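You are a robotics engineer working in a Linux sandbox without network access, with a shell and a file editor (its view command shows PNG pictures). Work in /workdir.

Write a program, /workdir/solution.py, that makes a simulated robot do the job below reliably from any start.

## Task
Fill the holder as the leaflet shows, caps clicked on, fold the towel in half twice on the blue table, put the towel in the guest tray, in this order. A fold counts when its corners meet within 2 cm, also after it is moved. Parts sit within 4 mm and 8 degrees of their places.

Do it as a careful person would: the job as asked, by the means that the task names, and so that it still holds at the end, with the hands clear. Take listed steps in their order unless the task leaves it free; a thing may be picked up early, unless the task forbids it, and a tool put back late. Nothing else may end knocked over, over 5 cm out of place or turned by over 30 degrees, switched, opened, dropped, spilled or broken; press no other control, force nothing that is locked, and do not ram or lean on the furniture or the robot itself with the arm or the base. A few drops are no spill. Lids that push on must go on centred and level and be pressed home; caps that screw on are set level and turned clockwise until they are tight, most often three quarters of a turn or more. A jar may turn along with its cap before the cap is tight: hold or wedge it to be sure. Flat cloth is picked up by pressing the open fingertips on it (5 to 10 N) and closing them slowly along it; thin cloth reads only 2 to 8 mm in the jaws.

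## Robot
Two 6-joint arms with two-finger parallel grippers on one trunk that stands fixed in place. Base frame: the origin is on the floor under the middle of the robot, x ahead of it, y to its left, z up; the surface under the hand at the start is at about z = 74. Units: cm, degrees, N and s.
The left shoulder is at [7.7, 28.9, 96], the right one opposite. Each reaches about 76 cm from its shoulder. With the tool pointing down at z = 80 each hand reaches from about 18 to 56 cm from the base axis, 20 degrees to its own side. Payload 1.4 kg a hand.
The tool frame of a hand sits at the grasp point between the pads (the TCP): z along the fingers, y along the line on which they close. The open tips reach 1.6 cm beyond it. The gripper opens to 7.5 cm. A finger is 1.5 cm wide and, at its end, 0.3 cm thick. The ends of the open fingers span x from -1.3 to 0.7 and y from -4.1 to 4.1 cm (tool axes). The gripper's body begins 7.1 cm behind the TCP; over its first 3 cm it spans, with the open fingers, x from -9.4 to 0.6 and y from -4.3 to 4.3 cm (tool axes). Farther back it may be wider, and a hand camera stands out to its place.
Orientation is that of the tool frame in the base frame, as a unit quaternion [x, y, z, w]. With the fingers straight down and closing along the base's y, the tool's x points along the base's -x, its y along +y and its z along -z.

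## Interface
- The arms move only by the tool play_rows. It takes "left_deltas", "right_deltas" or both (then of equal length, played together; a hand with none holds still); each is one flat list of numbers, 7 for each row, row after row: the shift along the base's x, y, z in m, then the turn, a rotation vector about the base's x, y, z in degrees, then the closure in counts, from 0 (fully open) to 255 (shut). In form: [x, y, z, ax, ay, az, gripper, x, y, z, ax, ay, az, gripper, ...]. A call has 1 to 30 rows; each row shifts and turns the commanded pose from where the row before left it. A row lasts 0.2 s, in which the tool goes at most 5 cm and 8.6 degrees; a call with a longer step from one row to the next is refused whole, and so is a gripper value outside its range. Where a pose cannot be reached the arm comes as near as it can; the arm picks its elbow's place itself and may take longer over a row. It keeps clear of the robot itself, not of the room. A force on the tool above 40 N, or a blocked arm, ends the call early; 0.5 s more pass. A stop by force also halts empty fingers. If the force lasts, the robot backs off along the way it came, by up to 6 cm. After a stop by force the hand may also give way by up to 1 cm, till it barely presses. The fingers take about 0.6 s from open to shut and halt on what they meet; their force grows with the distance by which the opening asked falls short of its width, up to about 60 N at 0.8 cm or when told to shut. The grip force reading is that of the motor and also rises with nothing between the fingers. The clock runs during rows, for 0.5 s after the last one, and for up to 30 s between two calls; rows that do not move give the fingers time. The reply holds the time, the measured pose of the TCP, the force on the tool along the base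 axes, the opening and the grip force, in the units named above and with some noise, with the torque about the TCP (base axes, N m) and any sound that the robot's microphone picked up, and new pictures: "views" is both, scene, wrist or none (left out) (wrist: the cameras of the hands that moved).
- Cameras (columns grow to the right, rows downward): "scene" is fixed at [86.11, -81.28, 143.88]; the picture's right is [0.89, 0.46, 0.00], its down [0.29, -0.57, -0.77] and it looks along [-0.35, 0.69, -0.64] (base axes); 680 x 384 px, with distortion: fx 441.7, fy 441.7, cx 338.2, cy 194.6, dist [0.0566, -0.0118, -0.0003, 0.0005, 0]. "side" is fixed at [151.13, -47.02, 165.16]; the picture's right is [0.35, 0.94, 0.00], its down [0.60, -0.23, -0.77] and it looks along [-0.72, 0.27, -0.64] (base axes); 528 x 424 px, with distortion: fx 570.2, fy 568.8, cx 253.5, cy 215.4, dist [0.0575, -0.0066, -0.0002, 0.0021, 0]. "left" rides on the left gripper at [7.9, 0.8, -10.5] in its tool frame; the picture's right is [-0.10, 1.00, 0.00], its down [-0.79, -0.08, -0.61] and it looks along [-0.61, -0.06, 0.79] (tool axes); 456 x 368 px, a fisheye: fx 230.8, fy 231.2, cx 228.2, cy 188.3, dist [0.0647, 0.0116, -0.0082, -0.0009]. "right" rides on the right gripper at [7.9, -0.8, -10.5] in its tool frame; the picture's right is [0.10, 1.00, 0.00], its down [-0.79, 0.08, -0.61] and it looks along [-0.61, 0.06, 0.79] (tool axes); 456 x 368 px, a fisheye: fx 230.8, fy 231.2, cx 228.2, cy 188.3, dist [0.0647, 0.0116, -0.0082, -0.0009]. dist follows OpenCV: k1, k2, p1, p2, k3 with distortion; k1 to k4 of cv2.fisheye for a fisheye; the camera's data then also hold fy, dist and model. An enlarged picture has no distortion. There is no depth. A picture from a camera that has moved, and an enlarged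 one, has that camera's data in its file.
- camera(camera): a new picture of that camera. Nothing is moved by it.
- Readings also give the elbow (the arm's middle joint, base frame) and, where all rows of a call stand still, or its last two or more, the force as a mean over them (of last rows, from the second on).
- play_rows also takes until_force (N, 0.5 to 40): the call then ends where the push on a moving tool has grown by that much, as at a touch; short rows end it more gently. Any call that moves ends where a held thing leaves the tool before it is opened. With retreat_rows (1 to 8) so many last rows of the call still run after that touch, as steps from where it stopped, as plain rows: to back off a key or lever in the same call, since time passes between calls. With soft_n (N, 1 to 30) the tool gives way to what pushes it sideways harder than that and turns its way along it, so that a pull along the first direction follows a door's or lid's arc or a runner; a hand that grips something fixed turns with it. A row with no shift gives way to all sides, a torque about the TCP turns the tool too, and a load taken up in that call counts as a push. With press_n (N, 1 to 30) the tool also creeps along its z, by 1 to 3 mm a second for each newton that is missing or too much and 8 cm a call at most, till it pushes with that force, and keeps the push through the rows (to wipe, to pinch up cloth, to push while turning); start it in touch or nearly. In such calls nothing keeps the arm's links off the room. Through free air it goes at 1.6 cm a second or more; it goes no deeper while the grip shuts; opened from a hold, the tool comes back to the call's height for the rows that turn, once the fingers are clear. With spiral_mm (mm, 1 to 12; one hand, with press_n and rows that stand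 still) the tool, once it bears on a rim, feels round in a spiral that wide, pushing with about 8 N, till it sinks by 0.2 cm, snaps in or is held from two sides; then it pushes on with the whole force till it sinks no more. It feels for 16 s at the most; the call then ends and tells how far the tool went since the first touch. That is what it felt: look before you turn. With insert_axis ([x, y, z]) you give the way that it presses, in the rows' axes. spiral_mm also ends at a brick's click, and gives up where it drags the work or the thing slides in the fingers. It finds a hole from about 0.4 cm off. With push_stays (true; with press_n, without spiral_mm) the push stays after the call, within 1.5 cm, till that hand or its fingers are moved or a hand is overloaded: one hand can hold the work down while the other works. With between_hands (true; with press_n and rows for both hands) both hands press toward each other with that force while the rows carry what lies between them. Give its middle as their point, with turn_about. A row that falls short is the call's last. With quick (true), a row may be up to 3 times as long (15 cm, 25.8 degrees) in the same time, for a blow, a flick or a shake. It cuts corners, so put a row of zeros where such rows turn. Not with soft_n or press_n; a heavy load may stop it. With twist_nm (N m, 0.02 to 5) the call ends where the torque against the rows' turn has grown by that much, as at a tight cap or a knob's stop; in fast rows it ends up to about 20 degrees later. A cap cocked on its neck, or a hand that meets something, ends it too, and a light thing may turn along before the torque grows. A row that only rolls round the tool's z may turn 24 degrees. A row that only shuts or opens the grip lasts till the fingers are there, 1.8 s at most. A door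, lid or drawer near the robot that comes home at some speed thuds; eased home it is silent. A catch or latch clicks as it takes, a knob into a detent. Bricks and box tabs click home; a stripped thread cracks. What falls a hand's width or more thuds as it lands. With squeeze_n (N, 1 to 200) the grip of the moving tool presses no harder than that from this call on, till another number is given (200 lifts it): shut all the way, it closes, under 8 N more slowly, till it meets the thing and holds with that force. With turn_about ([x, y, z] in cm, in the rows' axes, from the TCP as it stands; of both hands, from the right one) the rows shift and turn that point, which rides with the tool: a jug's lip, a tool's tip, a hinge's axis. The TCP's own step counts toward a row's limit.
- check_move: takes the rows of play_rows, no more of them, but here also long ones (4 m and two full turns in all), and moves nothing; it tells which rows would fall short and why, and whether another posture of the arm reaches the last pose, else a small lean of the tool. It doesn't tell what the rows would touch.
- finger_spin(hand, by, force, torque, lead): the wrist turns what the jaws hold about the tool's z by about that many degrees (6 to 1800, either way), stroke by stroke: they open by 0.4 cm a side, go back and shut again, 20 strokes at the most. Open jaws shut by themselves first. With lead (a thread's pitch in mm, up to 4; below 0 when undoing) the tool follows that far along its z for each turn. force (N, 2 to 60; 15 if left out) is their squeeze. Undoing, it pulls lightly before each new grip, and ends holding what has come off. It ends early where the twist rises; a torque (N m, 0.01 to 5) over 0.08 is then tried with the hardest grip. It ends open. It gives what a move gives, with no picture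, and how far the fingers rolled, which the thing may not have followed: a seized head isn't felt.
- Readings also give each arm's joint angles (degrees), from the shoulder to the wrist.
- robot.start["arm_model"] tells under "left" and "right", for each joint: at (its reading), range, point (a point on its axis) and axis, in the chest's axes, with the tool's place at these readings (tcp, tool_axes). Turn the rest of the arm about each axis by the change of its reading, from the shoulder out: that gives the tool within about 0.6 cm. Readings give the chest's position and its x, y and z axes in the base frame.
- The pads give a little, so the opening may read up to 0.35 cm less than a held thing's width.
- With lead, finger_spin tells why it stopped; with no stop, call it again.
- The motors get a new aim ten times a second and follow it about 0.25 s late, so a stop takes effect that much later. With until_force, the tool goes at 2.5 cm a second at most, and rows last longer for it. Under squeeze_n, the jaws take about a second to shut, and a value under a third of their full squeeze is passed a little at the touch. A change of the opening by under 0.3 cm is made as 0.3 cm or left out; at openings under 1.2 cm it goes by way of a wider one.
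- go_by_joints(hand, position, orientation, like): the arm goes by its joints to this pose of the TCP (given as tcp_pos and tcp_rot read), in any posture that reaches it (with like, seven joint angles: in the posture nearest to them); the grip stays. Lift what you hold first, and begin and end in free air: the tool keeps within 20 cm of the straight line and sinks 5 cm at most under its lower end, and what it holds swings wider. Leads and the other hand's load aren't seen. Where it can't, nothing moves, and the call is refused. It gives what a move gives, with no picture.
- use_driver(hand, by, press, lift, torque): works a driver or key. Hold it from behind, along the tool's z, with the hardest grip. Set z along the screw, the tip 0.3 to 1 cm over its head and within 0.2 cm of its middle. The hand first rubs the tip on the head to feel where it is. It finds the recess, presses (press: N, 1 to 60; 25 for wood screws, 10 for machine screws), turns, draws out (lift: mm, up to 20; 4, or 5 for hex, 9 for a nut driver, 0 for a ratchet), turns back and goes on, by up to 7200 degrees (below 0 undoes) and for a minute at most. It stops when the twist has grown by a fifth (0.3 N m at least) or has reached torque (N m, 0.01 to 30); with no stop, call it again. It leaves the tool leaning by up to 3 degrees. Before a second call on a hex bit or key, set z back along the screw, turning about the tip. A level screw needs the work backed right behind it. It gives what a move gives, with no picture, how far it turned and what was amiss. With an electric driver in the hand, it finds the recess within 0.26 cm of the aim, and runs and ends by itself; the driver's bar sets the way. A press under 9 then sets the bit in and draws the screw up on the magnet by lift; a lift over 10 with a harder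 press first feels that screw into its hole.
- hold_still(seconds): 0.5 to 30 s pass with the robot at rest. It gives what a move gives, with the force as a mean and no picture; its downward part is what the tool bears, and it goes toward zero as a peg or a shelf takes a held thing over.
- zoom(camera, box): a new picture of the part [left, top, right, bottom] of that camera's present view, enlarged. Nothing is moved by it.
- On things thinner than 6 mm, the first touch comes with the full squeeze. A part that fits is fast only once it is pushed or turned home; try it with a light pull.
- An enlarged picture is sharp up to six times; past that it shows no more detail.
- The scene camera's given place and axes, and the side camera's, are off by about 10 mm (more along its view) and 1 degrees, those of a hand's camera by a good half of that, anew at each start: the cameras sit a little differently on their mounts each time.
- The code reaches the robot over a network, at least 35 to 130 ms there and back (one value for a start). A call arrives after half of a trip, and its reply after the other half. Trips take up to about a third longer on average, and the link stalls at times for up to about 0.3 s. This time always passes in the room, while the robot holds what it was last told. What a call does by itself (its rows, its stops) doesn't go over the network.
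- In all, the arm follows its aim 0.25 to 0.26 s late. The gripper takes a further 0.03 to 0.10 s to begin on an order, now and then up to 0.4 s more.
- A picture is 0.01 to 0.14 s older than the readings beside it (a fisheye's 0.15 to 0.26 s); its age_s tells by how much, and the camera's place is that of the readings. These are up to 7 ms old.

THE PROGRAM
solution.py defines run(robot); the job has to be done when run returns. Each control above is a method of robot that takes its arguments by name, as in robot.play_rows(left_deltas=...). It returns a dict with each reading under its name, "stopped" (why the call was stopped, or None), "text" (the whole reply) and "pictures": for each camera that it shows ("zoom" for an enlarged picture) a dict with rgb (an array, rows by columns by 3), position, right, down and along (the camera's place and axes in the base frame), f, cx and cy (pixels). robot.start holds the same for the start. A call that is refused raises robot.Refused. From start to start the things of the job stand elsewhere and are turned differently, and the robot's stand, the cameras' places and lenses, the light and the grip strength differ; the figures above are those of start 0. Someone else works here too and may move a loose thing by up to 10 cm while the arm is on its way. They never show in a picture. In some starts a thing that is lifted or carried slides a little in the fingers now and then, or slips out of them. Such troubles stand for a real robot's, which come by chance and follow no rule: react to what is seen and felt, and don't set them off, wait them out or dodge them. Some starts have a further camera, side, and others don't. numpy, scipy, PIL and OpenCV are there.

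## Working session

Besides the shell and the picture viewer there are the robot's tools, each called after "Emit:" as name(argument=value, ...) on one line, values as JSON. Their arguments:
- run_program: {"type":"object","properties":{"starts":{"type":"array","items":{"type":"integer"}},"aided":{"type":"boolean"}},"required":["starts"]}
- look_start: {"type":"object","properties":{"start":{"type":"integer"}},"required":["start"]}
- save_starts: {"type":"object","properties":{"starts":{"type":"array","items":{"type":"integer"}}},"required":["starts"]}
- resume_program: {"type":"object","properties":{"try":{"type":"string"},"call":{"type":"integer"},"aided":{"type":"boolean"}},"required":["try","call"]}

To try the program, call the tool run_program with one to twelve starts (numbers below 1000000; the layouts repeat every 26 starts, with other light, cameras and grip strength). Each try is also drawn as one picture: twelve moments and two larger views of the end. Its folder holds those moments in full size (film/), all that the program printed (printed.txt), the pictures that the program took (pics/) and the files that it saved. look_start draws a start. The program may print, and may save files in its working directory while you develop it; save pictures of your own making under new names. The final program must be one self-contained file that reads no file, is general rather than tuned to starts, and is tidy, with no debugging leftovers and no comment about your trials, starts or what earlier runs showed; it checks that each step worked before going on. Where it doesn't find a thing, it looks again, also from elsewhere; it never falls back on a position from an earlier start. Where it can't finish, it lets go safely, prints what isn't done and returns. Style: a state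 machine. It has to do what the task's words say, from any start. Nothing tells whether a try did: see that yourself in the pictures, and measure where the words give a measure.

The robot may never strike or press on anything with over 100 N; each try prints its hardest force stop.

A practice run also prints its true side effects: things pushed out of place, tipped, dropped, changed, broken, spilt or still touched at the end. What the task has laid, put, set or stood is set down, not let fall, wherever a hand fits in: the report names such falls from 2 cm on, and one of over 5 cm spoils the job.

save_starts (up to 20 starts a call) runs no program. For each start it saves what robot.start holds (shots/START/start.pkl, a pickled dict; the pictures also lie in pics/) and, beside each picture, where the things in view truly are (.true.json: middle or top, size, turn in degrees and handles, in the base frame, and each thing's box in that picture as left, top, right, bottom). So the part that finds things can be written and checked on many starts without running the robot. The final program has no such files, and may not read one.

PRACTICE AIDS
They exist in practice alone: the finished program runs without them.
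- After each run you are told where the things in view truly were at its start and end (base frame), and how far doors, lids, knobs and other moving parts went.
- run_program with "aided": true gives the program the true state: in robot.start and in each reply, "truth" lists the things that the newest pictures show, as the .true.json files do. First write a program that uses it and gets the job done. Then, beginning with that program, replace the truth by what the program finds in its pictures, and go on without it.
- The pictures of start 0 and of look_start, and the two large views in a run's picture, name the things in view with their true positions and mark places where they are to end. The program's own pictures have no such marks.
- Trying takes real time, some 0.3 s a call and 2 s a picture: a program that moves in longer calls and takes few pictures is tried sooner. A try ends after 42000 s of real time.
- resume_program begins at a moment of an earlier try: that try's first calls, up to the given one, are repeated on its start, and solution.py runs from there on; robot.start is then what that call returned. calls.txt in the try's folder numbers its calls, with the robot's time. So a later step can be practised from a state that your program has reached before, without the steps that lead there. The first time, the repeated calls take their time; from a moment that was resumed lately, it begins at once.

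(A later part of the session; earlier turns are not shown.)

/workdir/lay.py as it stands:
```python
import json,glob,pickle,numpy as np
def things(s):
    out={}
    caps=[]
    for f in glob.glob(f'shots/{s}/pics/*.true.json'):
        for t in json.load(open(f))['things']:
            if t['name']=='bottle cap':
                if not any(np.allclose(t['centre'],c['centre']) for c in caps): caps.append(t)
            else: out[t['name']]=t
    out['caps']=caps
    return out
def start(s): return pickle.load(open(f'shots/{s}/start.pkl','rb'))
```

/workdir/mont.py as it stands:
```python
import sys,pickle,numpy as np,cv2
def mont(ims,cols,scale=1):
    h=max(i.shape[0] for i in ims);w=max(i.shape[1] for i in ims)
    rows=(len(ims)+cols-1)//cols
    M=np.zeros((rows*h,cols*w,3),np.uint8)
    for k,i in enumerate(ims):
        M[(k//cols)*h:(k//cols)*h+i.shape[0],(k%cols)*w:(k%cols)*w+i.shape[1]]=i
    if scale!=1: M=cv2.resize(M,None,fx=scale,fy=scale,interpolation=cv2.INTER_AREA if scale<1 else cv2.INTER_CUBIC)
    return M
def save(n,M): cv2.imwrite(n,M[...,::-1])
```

```bash
cd /workdir
cat > base.py <<'E'
import numpy as np, cv2, pickle, time
from scipy.spatial.transform import Rotation as Rot
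np.set_printoptions(precision=2,suppress=True,linewidth=170)
UP=np.array([0,0,1.])
R0=np.diag([-1.,1,-1])
def rx(a):
    c,s=np.cos(np.radians(a)),np.sin(np.radians(a)); return np.array([[1,0,0],[0,c,-s],[0,s,c]])
def ry(a):
    c,s=np.cos(np.radians(a)),np.sin(np.radians(a)); return np.array([[c,0,s],[0,1,0],[-s,0,c]])
def rz(a):
    c,s=np.cos(np.radians(a)),np.sin(np.radians(a)); return np.array([[c,-s,0],[s,c,0],[0,0,1]])
def wrap(a): return (a+180)%360-180
def unit(v): return v/(np.linalg.norm(v)+1e-12)
def azim(v): return np.degrees(np.arctan2(v[1],v[0]))
def rotvec(R): return Rot.from_matrix(R).as_rotvec(degrees=True)
def rotm(v): return Rot.from_rotvec(v,degrees=True).as_matrix()
def tool(heading,tilt=0,roll=0):
    return rz(heading)@ry(-tilt)@rz(roll)@R0
FORE=np.hypot(24.5,6); FANG=np.degrees(np.arctan2(6,24.5))
class Kin:
    def __init__(s,hand):
        s.sg=1 if hand=='left' else -1
        s.base=np.array([6,30*s.sg,96.])
        s.lo=np.array([-173 if s.sg>0 else -148,-88,-88,-178,-88,-118.])
        s.hi=np.array([148 if s.sg>0 else 173,118,85,-2,88,118.])
    def canon(s,q): return np.array([-s.sg*q[0],q[1],q[3]-90,q[4]-90,s.sg*(q[5]-90),s.sg*q[6]])
    def raw(s,a): return [-s.sg*a[0],a[1],0,a[2]+90,a[3]+90,s.sg*a[4]+90,s.sg*a[5]]
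    def chain(s,a):
        R=rz(a[0]); p=s.base+R@[2,0,0]; out=[(s.base,R)]
        R=R@ry(a[1]); out.append((p,R)); p=p+R@[0,0,26.4]
        R=R@ry(a[2]); out.append((p,R)); p=p+R@[24.5,0,6]
        R=R@ry(a[3]); out.append((p,R)); p=p+R@[0,0,-7.4]
        R=R@rx(a[4]); out.append((p,R))
        R=R@rz(a[5]); out.append((p,R))
        R=R@R0; out.append((p+R@[4.4,0,16.63],R))
        return out
    def fk(s,a): return s.chain(a)[-1]
    def ik(s,p,R,margin=0):
        P=p-R@[4.4,0,16.63]-s.base
        a1=azim(P); M=rz(-a1)@R@R0
        a5=-np.degrees(np.arcsin(np.clip(M[1,2],-1,1)))
        ph=np.degrees(np.arctan2(M[0,2],M[2,2])); a6=np.degrees(np.arctan2(M[1,0],M[1,1]))
        r=np.hypot(P[0],P[1])-2+7.4*np.sin(np.radians(ph)); z=P[2]+7.4*np.cos(np.radians(ph))
        d=np.hypot(r,z)
        c=(d*d-26.4**2-FORE**2)/(2*26.4*FORE)
        if abs(c)>=1: return None
        e=np.degrees(np.arccos(c))
        a2=np.degrees(np.arctan2(r,z))-np.degrees(np.arctan2(FORE*np.sin(np.radians(e)),26.4+FORE*c))
        a3=e-90+FANG
        a=np.array([a1,a2,a3,wrap(ph-a2-a3),a5,a6])
        if np.any(a<s.lo+margin) or np.any(a>s.hi-margin) or e<8+2*margin: return None
        return a
class Cam:
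    def __init__(s,d):
        s.p=np.array(d['position'],float); R=np.c_[d['right'],d['down'],d['along']]
        u,_,vt=np.linalg.svd(R); s.R=u@vt
        s.fx=d['f']; s.fy=d.get('fy',d['f']); s.cx=d['cx']; s.cy=d['cy']
        s.dist=np.array(d['dist'],float) if d.get('dist') is not None else None
        s.fish=d.get('model')=='fisheye'; s.rgb=d.get('rgb')
        s.K=np.array([[s.fx,0,s.cx],[0,s.fy,s.cy],[0,0,1.]])
    def proj(s,X):
        X=np.asarray(X,float); c=(X-s.p)@s.R
        if s.fish:
            r=np.hypot(c[...,0],c[...,1])+1e-9; t=np.arctan2(r,c[...,2]); k=s.dist; t=np.minimum(t,1.5); t2=t*t
            m=t*(1+t2*(k[0]+t2*(k[1]+t2*(k[2]+t2*k[3]))))/r; x=c[...,0]*m; y=c[...,1]*m
        else:
            z=np.maximum(c[...,2],1e-3); x=c[...,0]/z; y=c[...,1]/z
            if s.dist is not None:
                k=s.dist; r2=np.minimum(x*x+y*y,2); m=1+r2*(k[0]+r2*(k[1]+r2*k[4]))
                x,y=x*m+2*k[2]*x*y+k[3]*(r2+2*x*x),y*m+k[2]*(r2+2*y*y)+2*k[3]*x*y
        return np.stack([s.fx*x+s.cx,s.fy*y+s.cy],-1)
    def ray(s,uv):
        uv=np.asarray(uv,float); x=(uv[...,0]-s.cx)/s.fx; y=(uv[...,1]-s.cy)/s.fy
        if s.fish:
            r=np.hypot(x,y)+1e-9; t=r.copy(); k=s.dist
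            for _ in range(8):
                t2=t*t; t=r/(1+t2*(k[0]+t2*(k[1]+t2*(k[2]+t2*k[3]))))
            c=np.stack([x/r*np.sin(t),y/r*np.sin(t),np.cos(t)],-1)
        else:
            if s.dist is not None:
                k=s.dist; x0,y0=x,y
                for _ in range(6):
                    r2=x*x+y*y; m=1+r2*(k[0]+r2*(k[1]+r2*k[4]))
                    x,y=(x0-2*k[2]*x*y-k[3]*(r2+2*x*x))/m,(y0-k[2]*(r2+2*y*y)-2*k[3]*x*y)/m
            c=np.stack([x,y,np.ones_like(x)],-1); c/=np.linalg.norm(c,axis=-1,keepdims=True)
        return c@s.R.T
    def onz(s,uv,z):
        d=s.ray(uv); return s.p+d*((z-s.p[2])/d[...,2])[...,None]
class Bot:
    def __init__(s,robot):
        s.robot=robot; s.r=dict(robot.start); s.kin={h:Kin(h) for h in('left','right')}
        s.grip={h:float(np.clip((7.5-s.r[h+'_finger_gap'])/7.5*255,0,255)) if s.r[h+'_finger_force']<3 else 255. for h in s.kin}
        s.truth=s.r.get('truth')
    def take(s,r):
        s.r.update(r)
        if r.get('truth'): s.truth=r['truth']
        return r
    def pose(s,h): return np.array(s.r[h+'_tcp_pos']),Rot.from_quat(s.r[h+'_tcp_rot']).as_matrix()
    def q(s,h): return s.kin[h].canon(s.r[h+'_joint angles'])
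    def gap(s,h): return s.r[h+'_finger_gap']
    def play(s,rows,**k):
        n=max(len(v) for v in rows.values()); r=None
        rows={h:list(v)+[[0]*6+[v[-1][6]]]*(n-len(v)) for h,v in rows.items()}
        for i in range(0,n,30):
            r=s.take(s.robot.play_rows(**{h+'_deltas':[float(x) for row in v[i:i+30] for x in row] for h,v in rows.items()},**k))
            for h,v in rows.items(): s.grip[h]=v[min(i+29,n-1)][6]
            if r['stopped']: print('STOP',r['stopped']); break
        return r
    def torows(s,h,poses):
        return [list((p1-p0)/100)+list(rotvec(R1@Rr.T))+[s.grip[h]] for (p0,Rr),(p1,R1) in zip(poses,poses[1:])]
    def line(s,h,pts,step=3,turn=7,n=None):
        p0,Ra=s.pose(h); poses=[(p0,Ra)]
        for p1,R1 in pts:
            p1=np.array(p1,float); R1=Ra if R1 is None else R1; v=rotvec(R1@Ra.T)
            m=n or int(max(1,np.ceil(np.linalg.norm(p1-p0)/step),np.ceil(np.linalg.norm(v)/turn)))
            poses+=[(p0+(p1-p0)*i/m,rotm(v*i/m)@Ra) for i in range(1,m+1)]
            p0,Ra=p1,R1
        bad=[i for i,(p,R) in enumerate(poses) if s.kin[h].ik(p,R) is None]
        if bad: print('unreachable rows',h,bad,len(poses),poses[bad[0]][0])
        return s.torows(h,poses)
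    def move(s,h,p,R=None,step=3,turn=7,**k):
        return s.play({h:s.line(h,[(p,R)],step,turn)},**k)
    def jrows(s,h,p,R,step=4.5,turn=8):
        K=s.kin[h]; a0=s.q(h); a1=K.ik(np.array(p,float),R)
        assert a1 is not None,('no ik',h,p)
        for n in range(1,200):
            poses=[K.fk(a0+(a1-a0)*i/n) for i in range(n+1)]; rows=s.torows(h,poses); a=np.array(rows)
            if np.linalg.norm(a[:,:3],axis=1).max()<step/100 and np.linalg.norm(a[:,3:6],axis=1).max()<turn: return rows
    def jmove(s,h,p,R,**k): return s.play({h:s.jrows(h,p,R)},**k)
    def shut(s,h,g,n=1,**k):
        g0=s.grip[h]
        return s.play({h:[[0]*6+[g0+(g-g0)*(i+1)/n] for i in range(n)]},**k)
    def pic(s,c):
        r=s.take(s.robot.camera(camera=c)); return Cam(r['pictures'][c])
    def zoom(s,c,box):
        r=s.take(s.robot.zoom(camera=c,box=[int(round(x)) for x in box])); return Cam(r['pictures']['zoom'])
    def zoomat(s,c,X,rad):
        cam=Cam(s.r['pictures'][c]) if c in s.r['pictures'] else s.fixed[c]
        uv=cam.proj(X); k=rad*cam.fx/np.linalg.norm(X-cam.p)
        H,W=cam.rgb.shape[:2]
        return s.zoom(c,[max(0,uv[0]-k),max(0,uv[1]-k),min(W,uv[0]+k),min(H,uv[1]+k)])
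    def thing(s,n): return next((t for t in s.truth if t['name']==n),None)
    def show(s,h,msg=''):
        p,R=s.pose(h); print(msg,h,'t',s.r['time_s'],p,'q',s.q(h).round(0),'F',s.r[h+'_wrist_force'],'gap',s.gap(h),s.r[h+'_finger_force'])
    def best(s,h,p,tilts=range(0,130,5),margin=4,roll=0):
        K=s.kin[h]; hd=azim(np.array(p)-K.base)
        for t in tilts:
            R=tool(hd,t,roll)
            if K.ik(np.array(p,float),R,margin) is not None: return R
E
python3 -c "
from base import *
from lay import *
for s in (0,5,18):
  d=start(s)
  for h in('left','right'):
    K=Kin(h);a=K.canon(d[h+'_joint angles']);p,R=K.fk(a);print(a,p,d[h+'_tcp_pos'],rotvec(R.T@Rot.from_quat(d[h+'_tcp_rot']).as_matrix()),K.ik(p,R)-a)
rng=np.random.default_rng(0)
K=Kin('left');bad=0
for i in range(1000):
    a=rng.uniform([-60,-30,-60,-120,-80,-110],[60,90,70,-5,80,110]);b=K.ik(*K.fk(a))
    if b is None or abs(a-b).max()>1e-3: bad+=1
print(bad)
for z in (75,79,85,95,105,115,125,135):
  print(z,[(t,(lambda v:(min(v),max(v)) if v else None)([r for r in range(5,80) if K.ik(K.base*[1,1,0]+[r,0,z],tool(0,t),2) is not None])) for t in (0,15,30,45,60,75,90)])
"
```

```text
[-33.3  19.9  -4.4 -15.3  -0.3  33.3] [31.74 10.1  96.05] [31.74, 10.11, 96.1] [0.09 0.01 0.  ] [ 0. -0.  0. -0.  0.  0.]
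[ 20.2  19.5  -3.8 -15.8   0.2 -20.3] [ 35.43 -17.49  96.  ] [35.41, -17.5, 96.04] [-0.01  0.02  0.01] [-0.  0. -0.  0.  0.  0.]
[ 33.1   5.   13.9 -19.3   0.7 -33. ] [26.28 46.32 96.02] [26.27, 46.32, 95.99] [0.12 0.07 0.1 ] [ 0. -0.  0.  0.  0.  0.]
[ 33.3  19.6  -4.  -15.5  -0.2 -33.1] [ 31.74 -10.29  96.03] [31.73, -10.25, 96.05] [ 0.12  0.03 -0.03] [ 0. -0.  0. -0. -0. -0.]
[ 53.2   2.5  16.5 -19.5   0.6 -53.1] [18.52 52.9  96.06] [18.5, 52.94, 96.06] [-0.04  0.05 -0.01] [-0.  0. -0.  0. -0.  0.]
[ -0.2  24.6 -11.  -13.6   0.2   0.1] [ 39.81 -30.07  96.04] [39.8, -30.09, 96.0] [-0.03  0.12  0.01] [ 0. -0.  0.  0.  0. -0.]
10
75 [(0, (7, 48)), (15, (13, 55)), (30, (20, 61)), (45, (26, 67)), (60, (34, 71)), (75, (48, 74)), (90, (60, 74))]
79 [(0, (5, 48)), (15, (10, 54)), (30, (18, 61)), (45, (25, 67)), (60, (30, 71)), (75, (44, 74)), (90, (58, 75))]
85 [(0, (5, 47)), (15, (5, 53)), (30, (7, 60)), (45, (19, 66)), (60, (29, 71)), (75, (35, 75)), (90, (54, 76))]
95 [(0, (5, 41)), (15, (5, 49)), (30, (5, 56)), (45, (9, 63)), (60, (16, 69)), (75, (22, 74)), (90, (35, 77))]
105 [(0, None), (15, (14, 40)), (30, (9, 50)), (45, (9, 58)), (60, (13, 65)), (75, (16, 71)), (90, (23, 75))]
115 [(0, None), (15, None), (30, (25, 34)), (45, (12, 49)), (60, (13, 58)), (75, (15, 66)), (90, (17, 71))]
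125 [(0, None), (15, None), (30, None), (45, None), (60, (14, 45)), (75, (15, 56)), (90, (17, 65))]
135 [(0, None), (15, None), (30, None), (45, None), (60, None), (75, (17, 37)), (90, (17, 53))]
```

```bash
cd /workdir; cat > hdr.py <<'E'
import sys; sys.path.insert(0,'/workdir')
from base import *
E
cat hdr.py - > solution.py <<'E'
def run(robot):
    B=Bot(robot); B.fixed={k:Cam(robot.start['pictures'][k]) for k in('scene','side')}
    tw=B.thing('towel'); print(tw)
    C=np.array(tw['own_corners']); c=np.array(tw['centre'])
    B.jmove('right',[30,-35,100],tool(0,10))
    out=[]
    for k in ('scene','side'):
        out.append(B.zoomat(k,c,17))
    B.jmove('left',c+[2,0,14],tool(-35,0))
    out.append(B.pic('left'))
    out.append(B.zoomat('left',c,17))
    for i,cam in enumerate(out):
        im=cam.rgb.copy()
        for j,uv in enumerate(cam.proj(C)):
            cv2.circle(im,tuple(int(x) for x in uv),4,(255,0,0),1); cv2.putText(im,str(j),tuple(int(x) for x in uv+5),0,.6,(255,0,0),2)
        cv2.imwrite(f'o{i}.png',im[...,::-1])
    # corner 3
    p=C[3]+unit((c-C[3])*[1,1,0])*1.5; p[2]=80
    R=tool(-20,0)
    B.move('left',p+[0,0,6],R); B.shut('left',100); B.move('left',p,R,views='wrist')
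    B.move('left',p-[0,0,6],R,until_force=5,views='wrist'); B.show('left','touch')
    B.play({'left':[[0]*6+[g] for g in np.linspace(110,255,8)]},press_n=6,views='wrist'); B.show('left','shut')
    B.move('left',p+[0,0,10],R,views='both'); B.show('left','up');print(B.thing('towel'))
    B.jmove('left',[42,2,122],tool(-35,75),views='both'); B.show('left','up');print(B.thing('towel'))
    B.take(robot.hold_still(seconds=2))
    for k in ('scene','side'): B.zoomat(k,np.array([42,2,102.]),28)
    print(B.thing('towel'))
E
```

```text
(no output)
```

Emit:
run_program(starts=[9], aided=true)

```text
start 9: the program crashed; ended at 2 s after 3 calls; force stops 0; side effects: none; picture: runs/005_start9/film.png
truly, at the start (base frame, cm): mini shampoo bottle middle [52.2, 16.8, 77.6], turned 161.0 degrees; mini hair oil bottle middle [68.2, 28.1, 77.6], turned -171.0 degrees; mini body wash bottle middle [55.9, 23.9, 77.6], turned -159.0 degrees; mini lotion bottle middle [36.8, 41.5, 77.6], turned -45.0 degrees; talc shaker middle [66.5, 39.8, 77.3], turned 69.0 degrees; bottle cap middle [40.2, 27.5, 74.8], turned 140.0 degrees; bottle cap middle [46.8, 25.1, 74.8], turned 162.0 degrees; bottle cap middle [35.2, 32.8, 74.8], turned -22.0 degrees; bottle cap middle [50.5, 37.2, 74.8], turned -179.0 degrees; towel middle [44.9, -0.2, 76.2], its own corners [[40.5, 7.6, 74.3], [42.4, -5.3, 74.3], [42.3, -8.3, 78.3], [47.5, 12.1, 74.4]], 23% lying open; blue table top [64.0, 3.0, 74.0], turned -90.0 degrees; tray top [49.3, -31.7, 74.5], turned -68.0 degrees; guest tray middle [49.3, -31.7, 75.4], turned -68.0 degrees; bottle holder middle [62.5, 3.0, 75.2], turned -90.0 degrees
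truly, at the end (base frame, cm): mini shampoo bottle middle [52.2, 16.8, 77.6], turned 161.0 degrees; mini hair oil bottle middle [68.2, 28.1, 77.6], turned -171.0 degrees; mini body wash bottle middle [55.9, 23.9, 77.6], turned -159.0 degrees; mini lotion bottle middle [36.8, 41.5, 77.6], turned -45.0 degrees; talc shaker middle [66.5, 39.8, 77.3], turned 69.0 degrees; bottle cap middle [40.2, 27.5, 74.8], turned 140.0 degrees; bottle cap middle [46.8, 25.1, 74.8], turned 162.0 degrees; bottle cap middle [35.2, 32.8, 74.8], turned -22.0 degrees; bottle cap middle [50.5, 37.2, 74.8], turned -179.0 degrees; towel middle [44.9, -0.2, 76.2], its own corners [[40.5, 7.6, 74.3], [42.4, -5.3, 74.3], [42.3, -8.3, 78.3], [47.5, 12.1, 74.4]], 23% lying open; blue table top [64.0, 3.0, 74.0], turned -90.0 degrees; tray top [49.3, -31.7, 74.5], turned -68.0 degrees; guest tray middle [49.3, -31.7, 75.4], turned -68.0 degrees
{'name': 'towel', 'centre': [44.9, -0.2, 76.2], 'corners': [[37.0, 9.3, 74.6], [43.1, -8.8, 77.4], [53.3, -5.9, 76.2], [47.5, 12.1, 74.4]], 'top_z': 81.3, 'own_corners': [[40.5, 7.6, 74.3], [42.4, -5.3, 74.3], [42.3, -8.3, 78.3], [47.5, 12.1, 74.4]], 'lies_open': 0.23}
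Traceback (most recent call last):
  File "solution.py", line 11, in run
    B.jmove('left',c+[2,0,14],tool(-35,0))
    ~~~~~~~^^^^^^^^^^^^^^^^^^^^^^^^^^^^^^^
  File "/workdir/base.py", line 129, in jmove
    def jmove(s,h,p,R,**k): return s.play({h:s.jrows(h,p,R)},**k)
                                             ~~~~~~~^^^^^^^
  File "/workdir/base.py", line 125, in jrows
    assert a1 is not None,('no ik',h,p)
           ^^^^^^^^^^^^^^
AssertionError: ('no ik', 'left', array([46.9, -0.2, 90.2]))
```

```bash
cd /workdir; sed -i "s/B.jmove('left',c+\[2,0,14\],tool(-35,0))/B.jmove('left',c+[2,0,14],tool(-35,15))/; s/R=tool(-20,0)/R=tool(-20,10)/" solution.py
```

```text
(no output)
```

Emit:
run_program(starts=[9], aided=true)

```text
start 9: the program ran to its end; ended at 23 s after 16 calls; force stops 0; side effects: guest towel is still touched; picture: runs/006_start9/film.png
truly, at the start (base frame, cm): mini shampoo bottle middle [52.2, 16.8, 77.6], turned 161.0 degrees; mini hair oil bottle middle [68.2, 28.1, 77.6], turned -171.0 degrees; mini body wash bottle middle [55.9, 23.9, 77.6], turned -159.0 degrees; mini lotion bottle middle [36.8, 41.5, 77.6], turned -45.0 degrees; talc shaker middle [66.5, 39.8, 77.3], turned 69.0 degrees; bottle cap middle [40.2, 27.5, 74.8], turned 140.0 degrees; bottle cap middle [46.8, 25.1, 74.8], turned 162.0 degrees; bottle cap middle [35.2, 32.8, 74.8], turned -22.0 degrees; bottle cap middle [50.5, 37.2, 74.8], turned -179.0 degrees; towel middle [44.9, -0.2, 76.2], its own corners [[40.5, 7.6, 74.3], [42.4, -5.3, 74.3], [42.3, -8.3, 78.3], [47.5, 12.1, 74.4]], 23% lying open; blue table top [64.0, 3.0, 74.0], turned -90.0 degrees; tray top [49.3, -31.7, 74.5], turned -68.0 degrees; guest tray middle [49.3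, -31.7, 75.4], turned -68.0 degrees; bottle holder middle [62.5, 3.0, 75.2], turned -90.0 degrees
truly, at the end (base frame, cm): mini shampoo bottle middle [52.2, 16.8, 77.6], turned 161.0 degrees; mini hair oil bottle middle [68.2, 28.1, 77.6], turned -171.0 degrees; mini body wash bottle middle [55.9, 23.9, 77.6], turned -159.0 degrees; mini lotion bottle middle [36.8, 41.5, 77.6], turned -45.0 degrees; talc shaker middle [66.5, 39.8, 77.3], turned 69.0 degrees; bottle cap middle [40.2, 27.5, 74.8], turned 140.0 degrees; bottle cap middle [46.8, 25.1, 74.8], turned 162.0 degrees; bottle cap middle [35.2, 32.8, 74.8], turned -22.0 degrees; bottle cap middle [50.5, 37.2, 74.8], turned -179.0 degrees; towel middle [43.8, 1.4, 103.7], its own corners [[45.0, -1.7, 98.6], [47.3, -1.1, 82.5], [42.2, 6.6, 93.3], [39.2, 3.8, 119.6]], 13% lying open; blue table top [64.0, 3.0, 74.0], turned -90.0 degrees; tray top [49.3, -31.7, 74.5], turned -68.0 degrees; guest tray middle [49.3, -31.7, 75.4], turned -68.0 degrees
{'name': 'towel', 'centre': [44.9, -0.2, 76.2], 'corners': [[37.0, 9.3, 74.6], [43.1, -8.8, 77.4], [53.3, -5.9, 76.2], [47.5, 12.1, 74.4]], 'top_z': 81.3, 'own_corners': [[40.5, 7.6, 74.3], [42.4, -5.3, 74.3], [42.3, -8.3, 78.3], [47.5, 12.1, 74.4]], 'lies_open': 0.23}
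STOP stopped in row 3 (left hand): the force on the tool changed by as much as was asked; the commanded pose now lies on the row's line, as far along as the tool got
touch left t 13.1 [47.28 10.52 76.29] q [-25.  53. -12. -51.   1.   5.] F [0.5, 0.2, 0.6] gap 4.61 0.0
shut left t 16.5 [48.   10.15 76.03] q [-25.  54. -14. -51.   1.   5.] F [-0.8, -0.3, 5.3] gap 0.27 57.1
up left t 18.0 [46.56 11.11 87.96] q [-25.  44. -25. -28.   0.   5.] F [-0.3, 0.0, -1.9] gap 0.25 57.2
{'name': 'towel', 'centre': [45.0, 1.8, 77.5], 'corners': [[35.0, 10.2, 75.2], [49.3, -10.6, 74.8], [53.9, -3.7, 75.8], [44.7, 14.4, 85.4]], 'top_z': 89.2, 'own_corners': [[40.4, 7.6, 74.3], [42.4, -5.1, 74.3], [43.0, -3.6, 77.5], [45.2, 14.0, 89.2]], 'lies_open': 0.28}
up left t 20.4 [ 42.49   2.04 121.78] q [-39.  -2.  -7. -65.   5.   1.] F [2.0, -0.1, 0.2] gap 0.25 57.3
{'name': 'towel', 'centre': [44.1, -0.3, 103.8], 'corners': [[39.2, 3.7, 119.5], [37.7, -4.2, 87.4], [52.0, -1.7, 93.5], [50.9, 3.5, 97.4]], 'top_z': 124.5, 'own_corners': [[41.7, -3.6, 99.0], [43.0, -2.9, 82.8], [48.2, 5.3, 93.4], [39.2, 3.7, 119.5]], 'lies_open': 0.12}
{'name': 'towel', 'centre': [43.8, 1.4, 103.7], 'corners': [[38.0, -3.1, 90.0], [45.0, -4.3, 85.4], [49.6, 3.4, 89.0], [43.0, 10.6, 99.0]], 'top_z': 124.5, 'own_corners': [[45.0, -1.6, 98.6], [47.3, -1.0, 82.5], [42.1, 6.6, 93.4], [39.2, 3.8, 119.6]], 'lies_open': 0.13}
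```

```bash
cd /workdir; cat > vw.py <<'E'
import sys,glob
from mont import *
cols=int(sys.argv[1]); sc=float(sys.argv[2]); f=[x for a in sys.argv[3:] for x in sorted(glob.glob(a))]
ims=[]
for x in f:
    i=cv2.imread(x)[...,::-1].copy(); cv2.putText(i,x.split('/')[-1][:-4],(3,16),0,.55,(255,255,0),2); ims.append(i)
save('v/a.png',mont(ims,cols,sc)); print(len(f))
E
d=$(ls -d runs/* | tail -1); ls $d/pics/*.png | xargs -n1 basename | tr '\n' ' '; python3 vw.py 3 0.9 "$d/o*.png" "$d/pics/0[01][89]_left.png" "$d/pics/01*.png" "$d/pics/02*.png"
```

```text
000_left.png 000_right.png 000_scene.png 000_side.png 002_zoom.png 003_zoom.png 006_left.png 007_zoom.png 010_left.png 011_left.png 013_left.png 014_left.png 014_scene.png 015_left.png 015_scene.png 017_zoom.png 018_zoom.png 13
```

View /workdir/v/a.png

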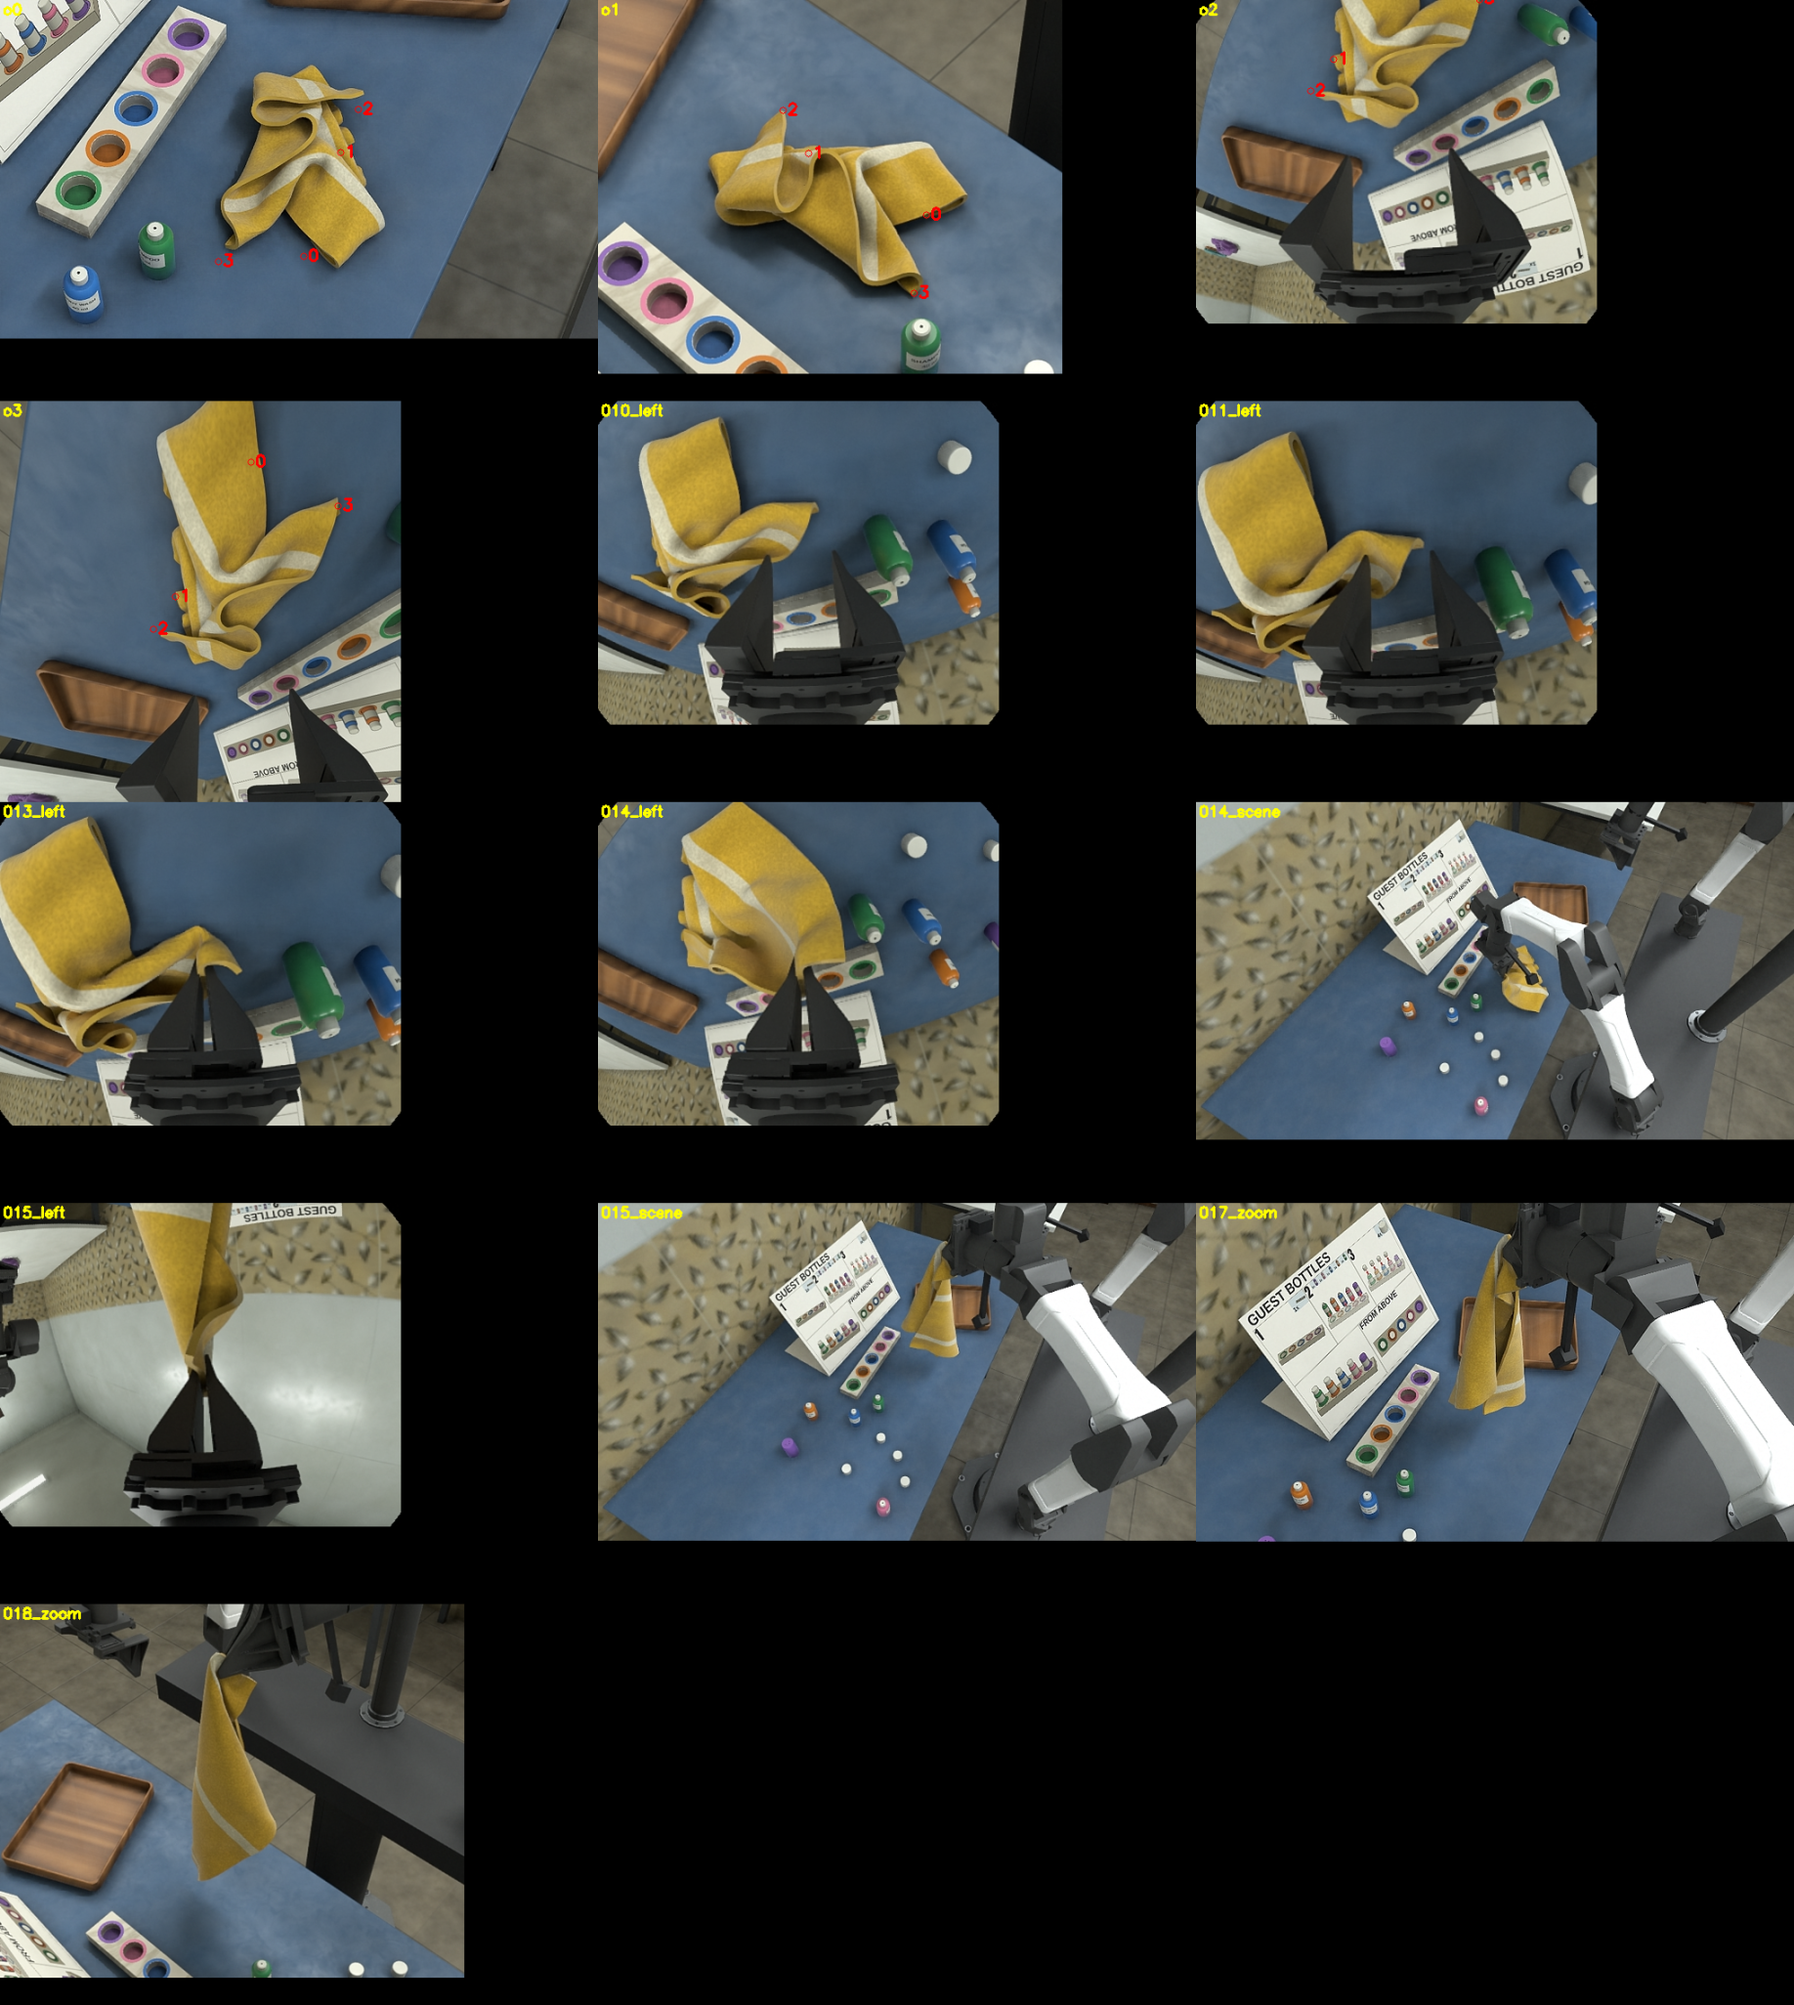

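```bash
cd /workdir
cat runs/006_start9/calls.txt | tail -5; cat > tw.py <<'E'
from base import *
import os
def fixed(B):
    n=int(os.getcwd().split('start')[-1])
    B.fixed={k:B.pic(k) for k in ('scene','side')}
NS=[0]
def snap(B,c=None,rad=26,cams=('scene','side')):
    for k in cams:
        tw=B.thing('towel'); cc=np.array(tw['centre']) if c is None else np.array(c,float)
        cam=B.zoomat(k,cc,rad); im=cam.rgb.copy(); tw=B.thing('towel')
        for j,uv in enumerate(cam.proj(np.array(tw['own_corners']))):
            cv2.putText(im,str(j),tuple(int(x) for x in uv+[-4,4]),0,.5,(255,0,0),2)
        cv2.imwrite('o%02d%s.png'%(NS[0],k[:2]),im[...,::-1])
    print('snap',NS[0],'t',B.r.get('time_s'),'real',round(time.time()-T0),tw['own_corners'],tw['top_z'],tw['lies_open']); NS[0]+=1
    return np.array(tw['own_corners'])
T0=time.time()
def both(B,tg,step=3,turn=7,**k):
    n=max(len(B.line(h,[t],step,turn)) for h,t in tg.items())
    return B.play({h:B.line(h,[t],n=n) for h,t in tg.items()},**k)
def pinch(B,h,p,R,opening=4.5,press=6,top=81):
    p=np.array([p[0],p[1],top])
    B.jmove(h,p+[0,0,4],R); B.shut(h,255*(1-opening/7.5)); B.move(h,p,R); B.move(h,[p[0],p[1],77.5],R)
    B.move(h,[p[0],p[1],74],R,until_force=5); B.show(h,'touch')
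    g=B.grip[h]
    B.play({h:[[0]*6+[x] for x in np.linspace(g,255,9)[1:]]},press_n=press); B.show(h,'shut')
E
cat hdr.py - > solution.py <<'E'
from tw import *
def run(robot):
    B=Bot(robot); fixed(B)
    B.move('left',[43,-10,113],tool(-45,55))
    B.play({'left':B.line('left',[([43,10,90],tool(-30,25)),([43,24,79],tool(-10,10))],step=2.5)})
    C=snap(B,[43,3,75])
    p=C[1]+unit((C[2]-C[1])*[1,1,0])*0+unit((C[3]-C[1])*[1,1,0])*3
    pinch(B,'right',p,tool(10,10))
    B.move('right',[p[0],p[1],82],None)
    both(B,{'left':([42,20,104],tool(-15,35)),'right':([42,-16,104],tool(20,35))})
    C=snap(B,[42,2,95])
    both(B,{'left':([50,20,94],tool(-15,25)),'right':([50,-16,94],tool(20,25))})
    both(B,{'left':([32,20,78],tool(-15,0)),'right':([32,-16,78],tool(20,0))},step=2)
    B.play({'left':[[0]*6+[100]],'right':[[0]*6+[100]]})
    both(B,{'left':([30,30,95],tool(-15,0)),'right':([30,-30,95],tool(20,0))})
    C=snap(B,[42,2,75])
E
```

```text
12 18.0 s play_rows
13 20.4 s play_rows
14 23.0 s hold_still
15 23.0 s zoom
16 23.1 s zoom
```

Emit:
resume_program(try="006_start9", call=14, aided=true)

```text
start 9: the program ran to its end; ended at 53 s after 22 calls; force stops 0; side effects: none; picture: runs/007_start9/film.png
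truly, at the start (base frame, cm): mini shampoo bottle middle [52.2, 16.8, 77.6], turned 161.0 degrees; mini hair oil bottle middle [68.2, 28.1, 77.6], turned -171.0 degrees; mini body wash bottle middle [55.9, 23.9, 77.6], turned -159.0 degrees; mini lotion bottle middle [36.8, 41.5, 77.6], turned -45.0 degrees; talc shaker middle [66.5, 39.8, 77.3], turned 69.0 degrees; bottle cap middle [40.2, 27.5, 74.8], turned 140.0 degrees; bottle cap middle [46.8, 25.1, 74.8], turned 162.0 degrees; bottle cap middle [35.2, 32.8, 74.8], turned -22.0 degrees; bottle cap middle [50.5, 37.2, 74.8], turned -179.0 degrees; towel middle [44.9, -0.2, 76.2], its own corners [[40.5, 7.6, 74.3], [42.4, -5.3, 74.3], [42.3, -8.3, 78.3], [47.5, 12.1, 74.4]], 23% lying open; blue table top [64.0, 3.0, 74.0], turned -90.0 degrees; tray top [49.3, -31.7, 74.5], turned -68.0 degrees; guest tray middle [49.3, -31.7, 75.4], turned -68.0 degrees; bottle holder middle [62.5, 3.0, 75.2], turned -90.0 degrees
truly, at the end (base frame, cm): mini shampoo bottle middle [52.2, 16.8, 77.6], turned 161.0 degrees; mini hair oil bottle middle [68.2, 28.1, 77.6], turned -171.0 degrees; mini body wash bottle middle [55.9, 23.9, 77.6], turned -159.0 degrees; mini lotion bottle middle [36.8, 41.5, 77.6], turned -45.0 degrees; talc shaker middle [66.5, 39.8, 77.3], turned 69.0 degrees; bottle cap middle [40.2, 27.5, 74.8], turned 140.0 degrees; bottle cap middle [46.8, 25.1, 74.8], turned 162.0 degrees; bottle cap middle [35.2, 32.8, 74.8], turned -22.0 degrees; bottle cap middle [50.5, 37.2, 74.8], turned -179.0 degrees; towel middle [36.8, 2.9, 74.8], its own corners [[46.3, 9.4, 74.3], [33.3, -20.0, 74.4], [46.3, -6.7, 74.3], [27.9, 19.5, 74.3]], 57% lying open; blue table top [64.0, 3.0, 74.0], turned -90.0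 degrees; tray top [49.3, -31.7, 74.5], turned -68.0 degrees; guest tray middle [49.3, -31.7, 75.4], turned -68.0 degrees
snap 0 t 29.4 real 65 [[40.8, 1.0, 76.3], [42.7, -16.5, 74.3], [42.3, 6.1, 74.3], [38.2, 23.3, 80.6]] 80.6 0.38
STOP stopped in row 2 (right hand): the force on the tool changed by as much as was asked; the commanded pose now lies on the row's line, as far along as the tool got
touch right t 36.3 [ 42.4  -13.46  76.23] q [ 24.  42.   8. -60.  -2. -14.] F [0.0, -0.7, 0.9] gap 4.5 0.1
shut right t 40.5 [ 43.07 -13.11  75.92] q [ 24.  43.   7. -62.  -2. -14.] F [-1.4, 0.3, 6.2] gap 0.43 57.4
snap 1 t 44.0 real 111 [[43.4, 10.3, 81.2], [43.0, -16.5, 101.5], [42.6, -5.3, 84.2], [37.6, 20.9, 103.2]] 105.1 0.2
snap 2 t 52.5 real 139 [[46.3, 9.4, 74.3], [33.3, -20.0, 74.4], [46.3, -6.7, 74.3], [27.9, 19.5, 74.3]] 76.4 0.57
```

```bash
cd /workdir; d=$(ls -d runs/* | tail -1); python3 vw.py 3 0.9 "$d/o*sc.png" "$d/o*si.png"
```

```text
6
```

View /workdir/v/a.png

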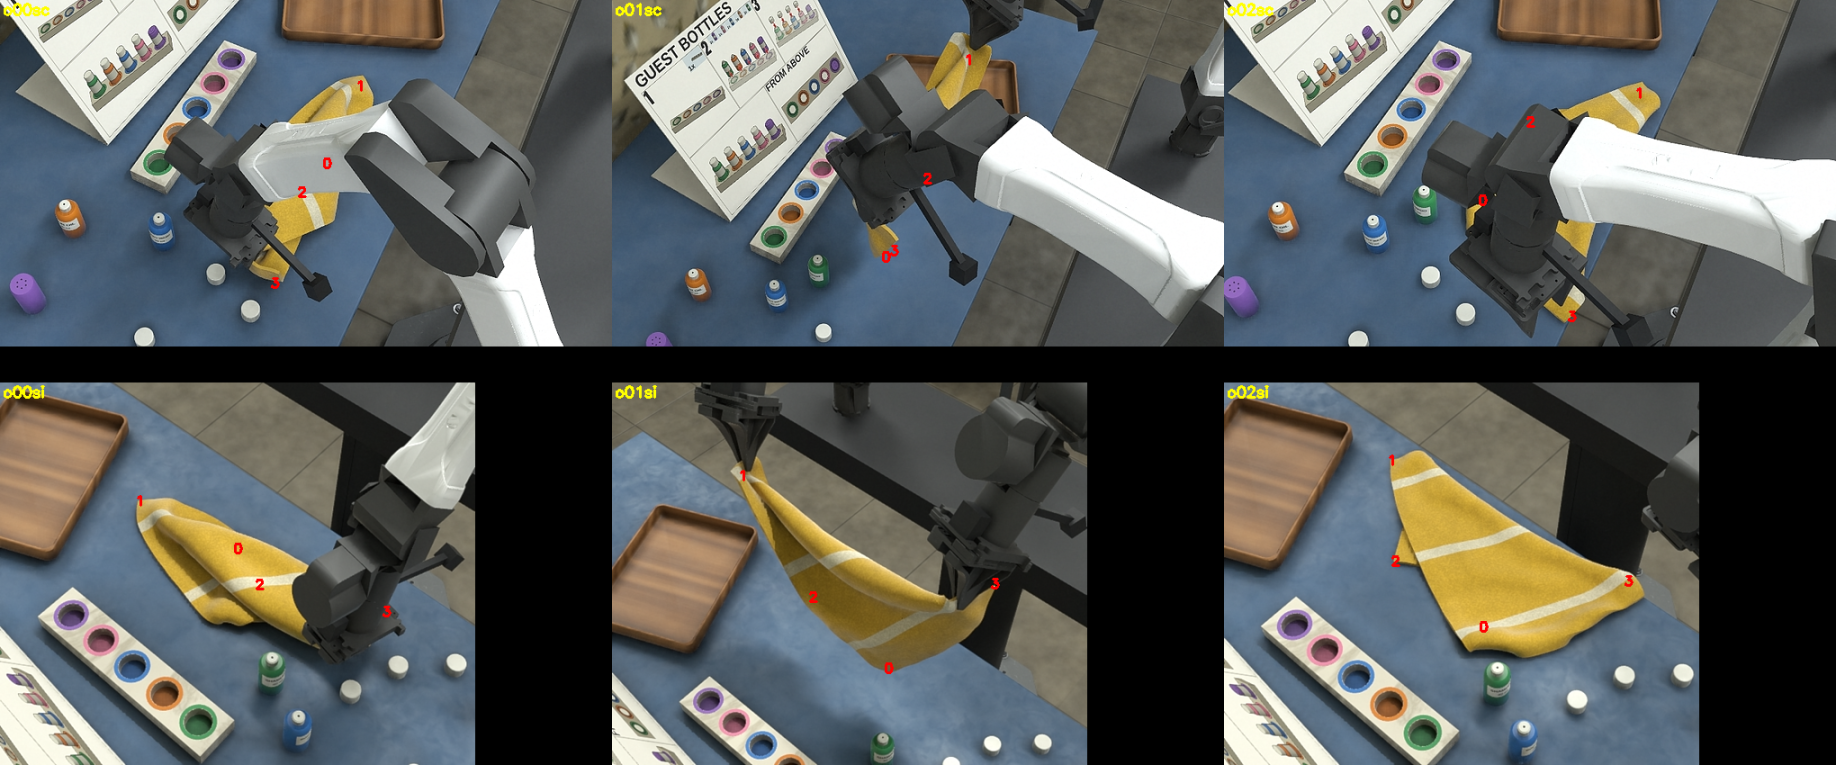

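```bash
cd /workdir; tail -3 runs/007_start9/calls.txt; cat hdr.py - > solution.py <<'E'
from tw import *
def run(robot):
    B=Bot(robot); fixed(B)
    B.take(robot.hold_still(seconds=0.5))
    C=np.array([[46.3, 9.4, 74.3], [33.3, -20.0, 74.4], [46.3, -6.7, 74.3], [27.9, 19.5, 74.3]])
    pinch(B,'left',[30.2,18.5],tool(-10,0),opening=3.5)
    pinch(B,'right',[45.3,-7.0],tool(30,5),opening=2.5)
    B.pic('left');B.pic('right')
    both(B,{'left':([33,18,90],tool(-10,10)),'right':([42,-9,90],tool(20,15))})
    both(B,{'left':([46,17,108],tool(-10,45)),'right':([46,-13,108],tool(10,45))})
    C=snap(B,[46,2,95])
    both(B,{'left':([54,17,102],tool(-10,45)),'right':([54,-13,102],tool(10,45))})
    both(B,{'left':([31,17,77],tool(-10,0)),'right':([31,-13,77],tool(10,0))},step=2)
    C=snap(B,[42,2,75],cams=['side'])
    B.play({'left':[[0]*6+[100]],'right':[[0]*6+[100]]})
    both(B,{'left':([31,17,85],tool(-10,0)),'right':([31,-13,85],tool(10,0))})
    both(B,{'left':([20,52,98],tool(50,0)),'right':([30,-30,95],tool(20,0))})
    C=snap(B,[42,2,75])
E
```

```text
34 52.5 s play_rows
35 52.6 s zoom
36 52.7 s zoom
```

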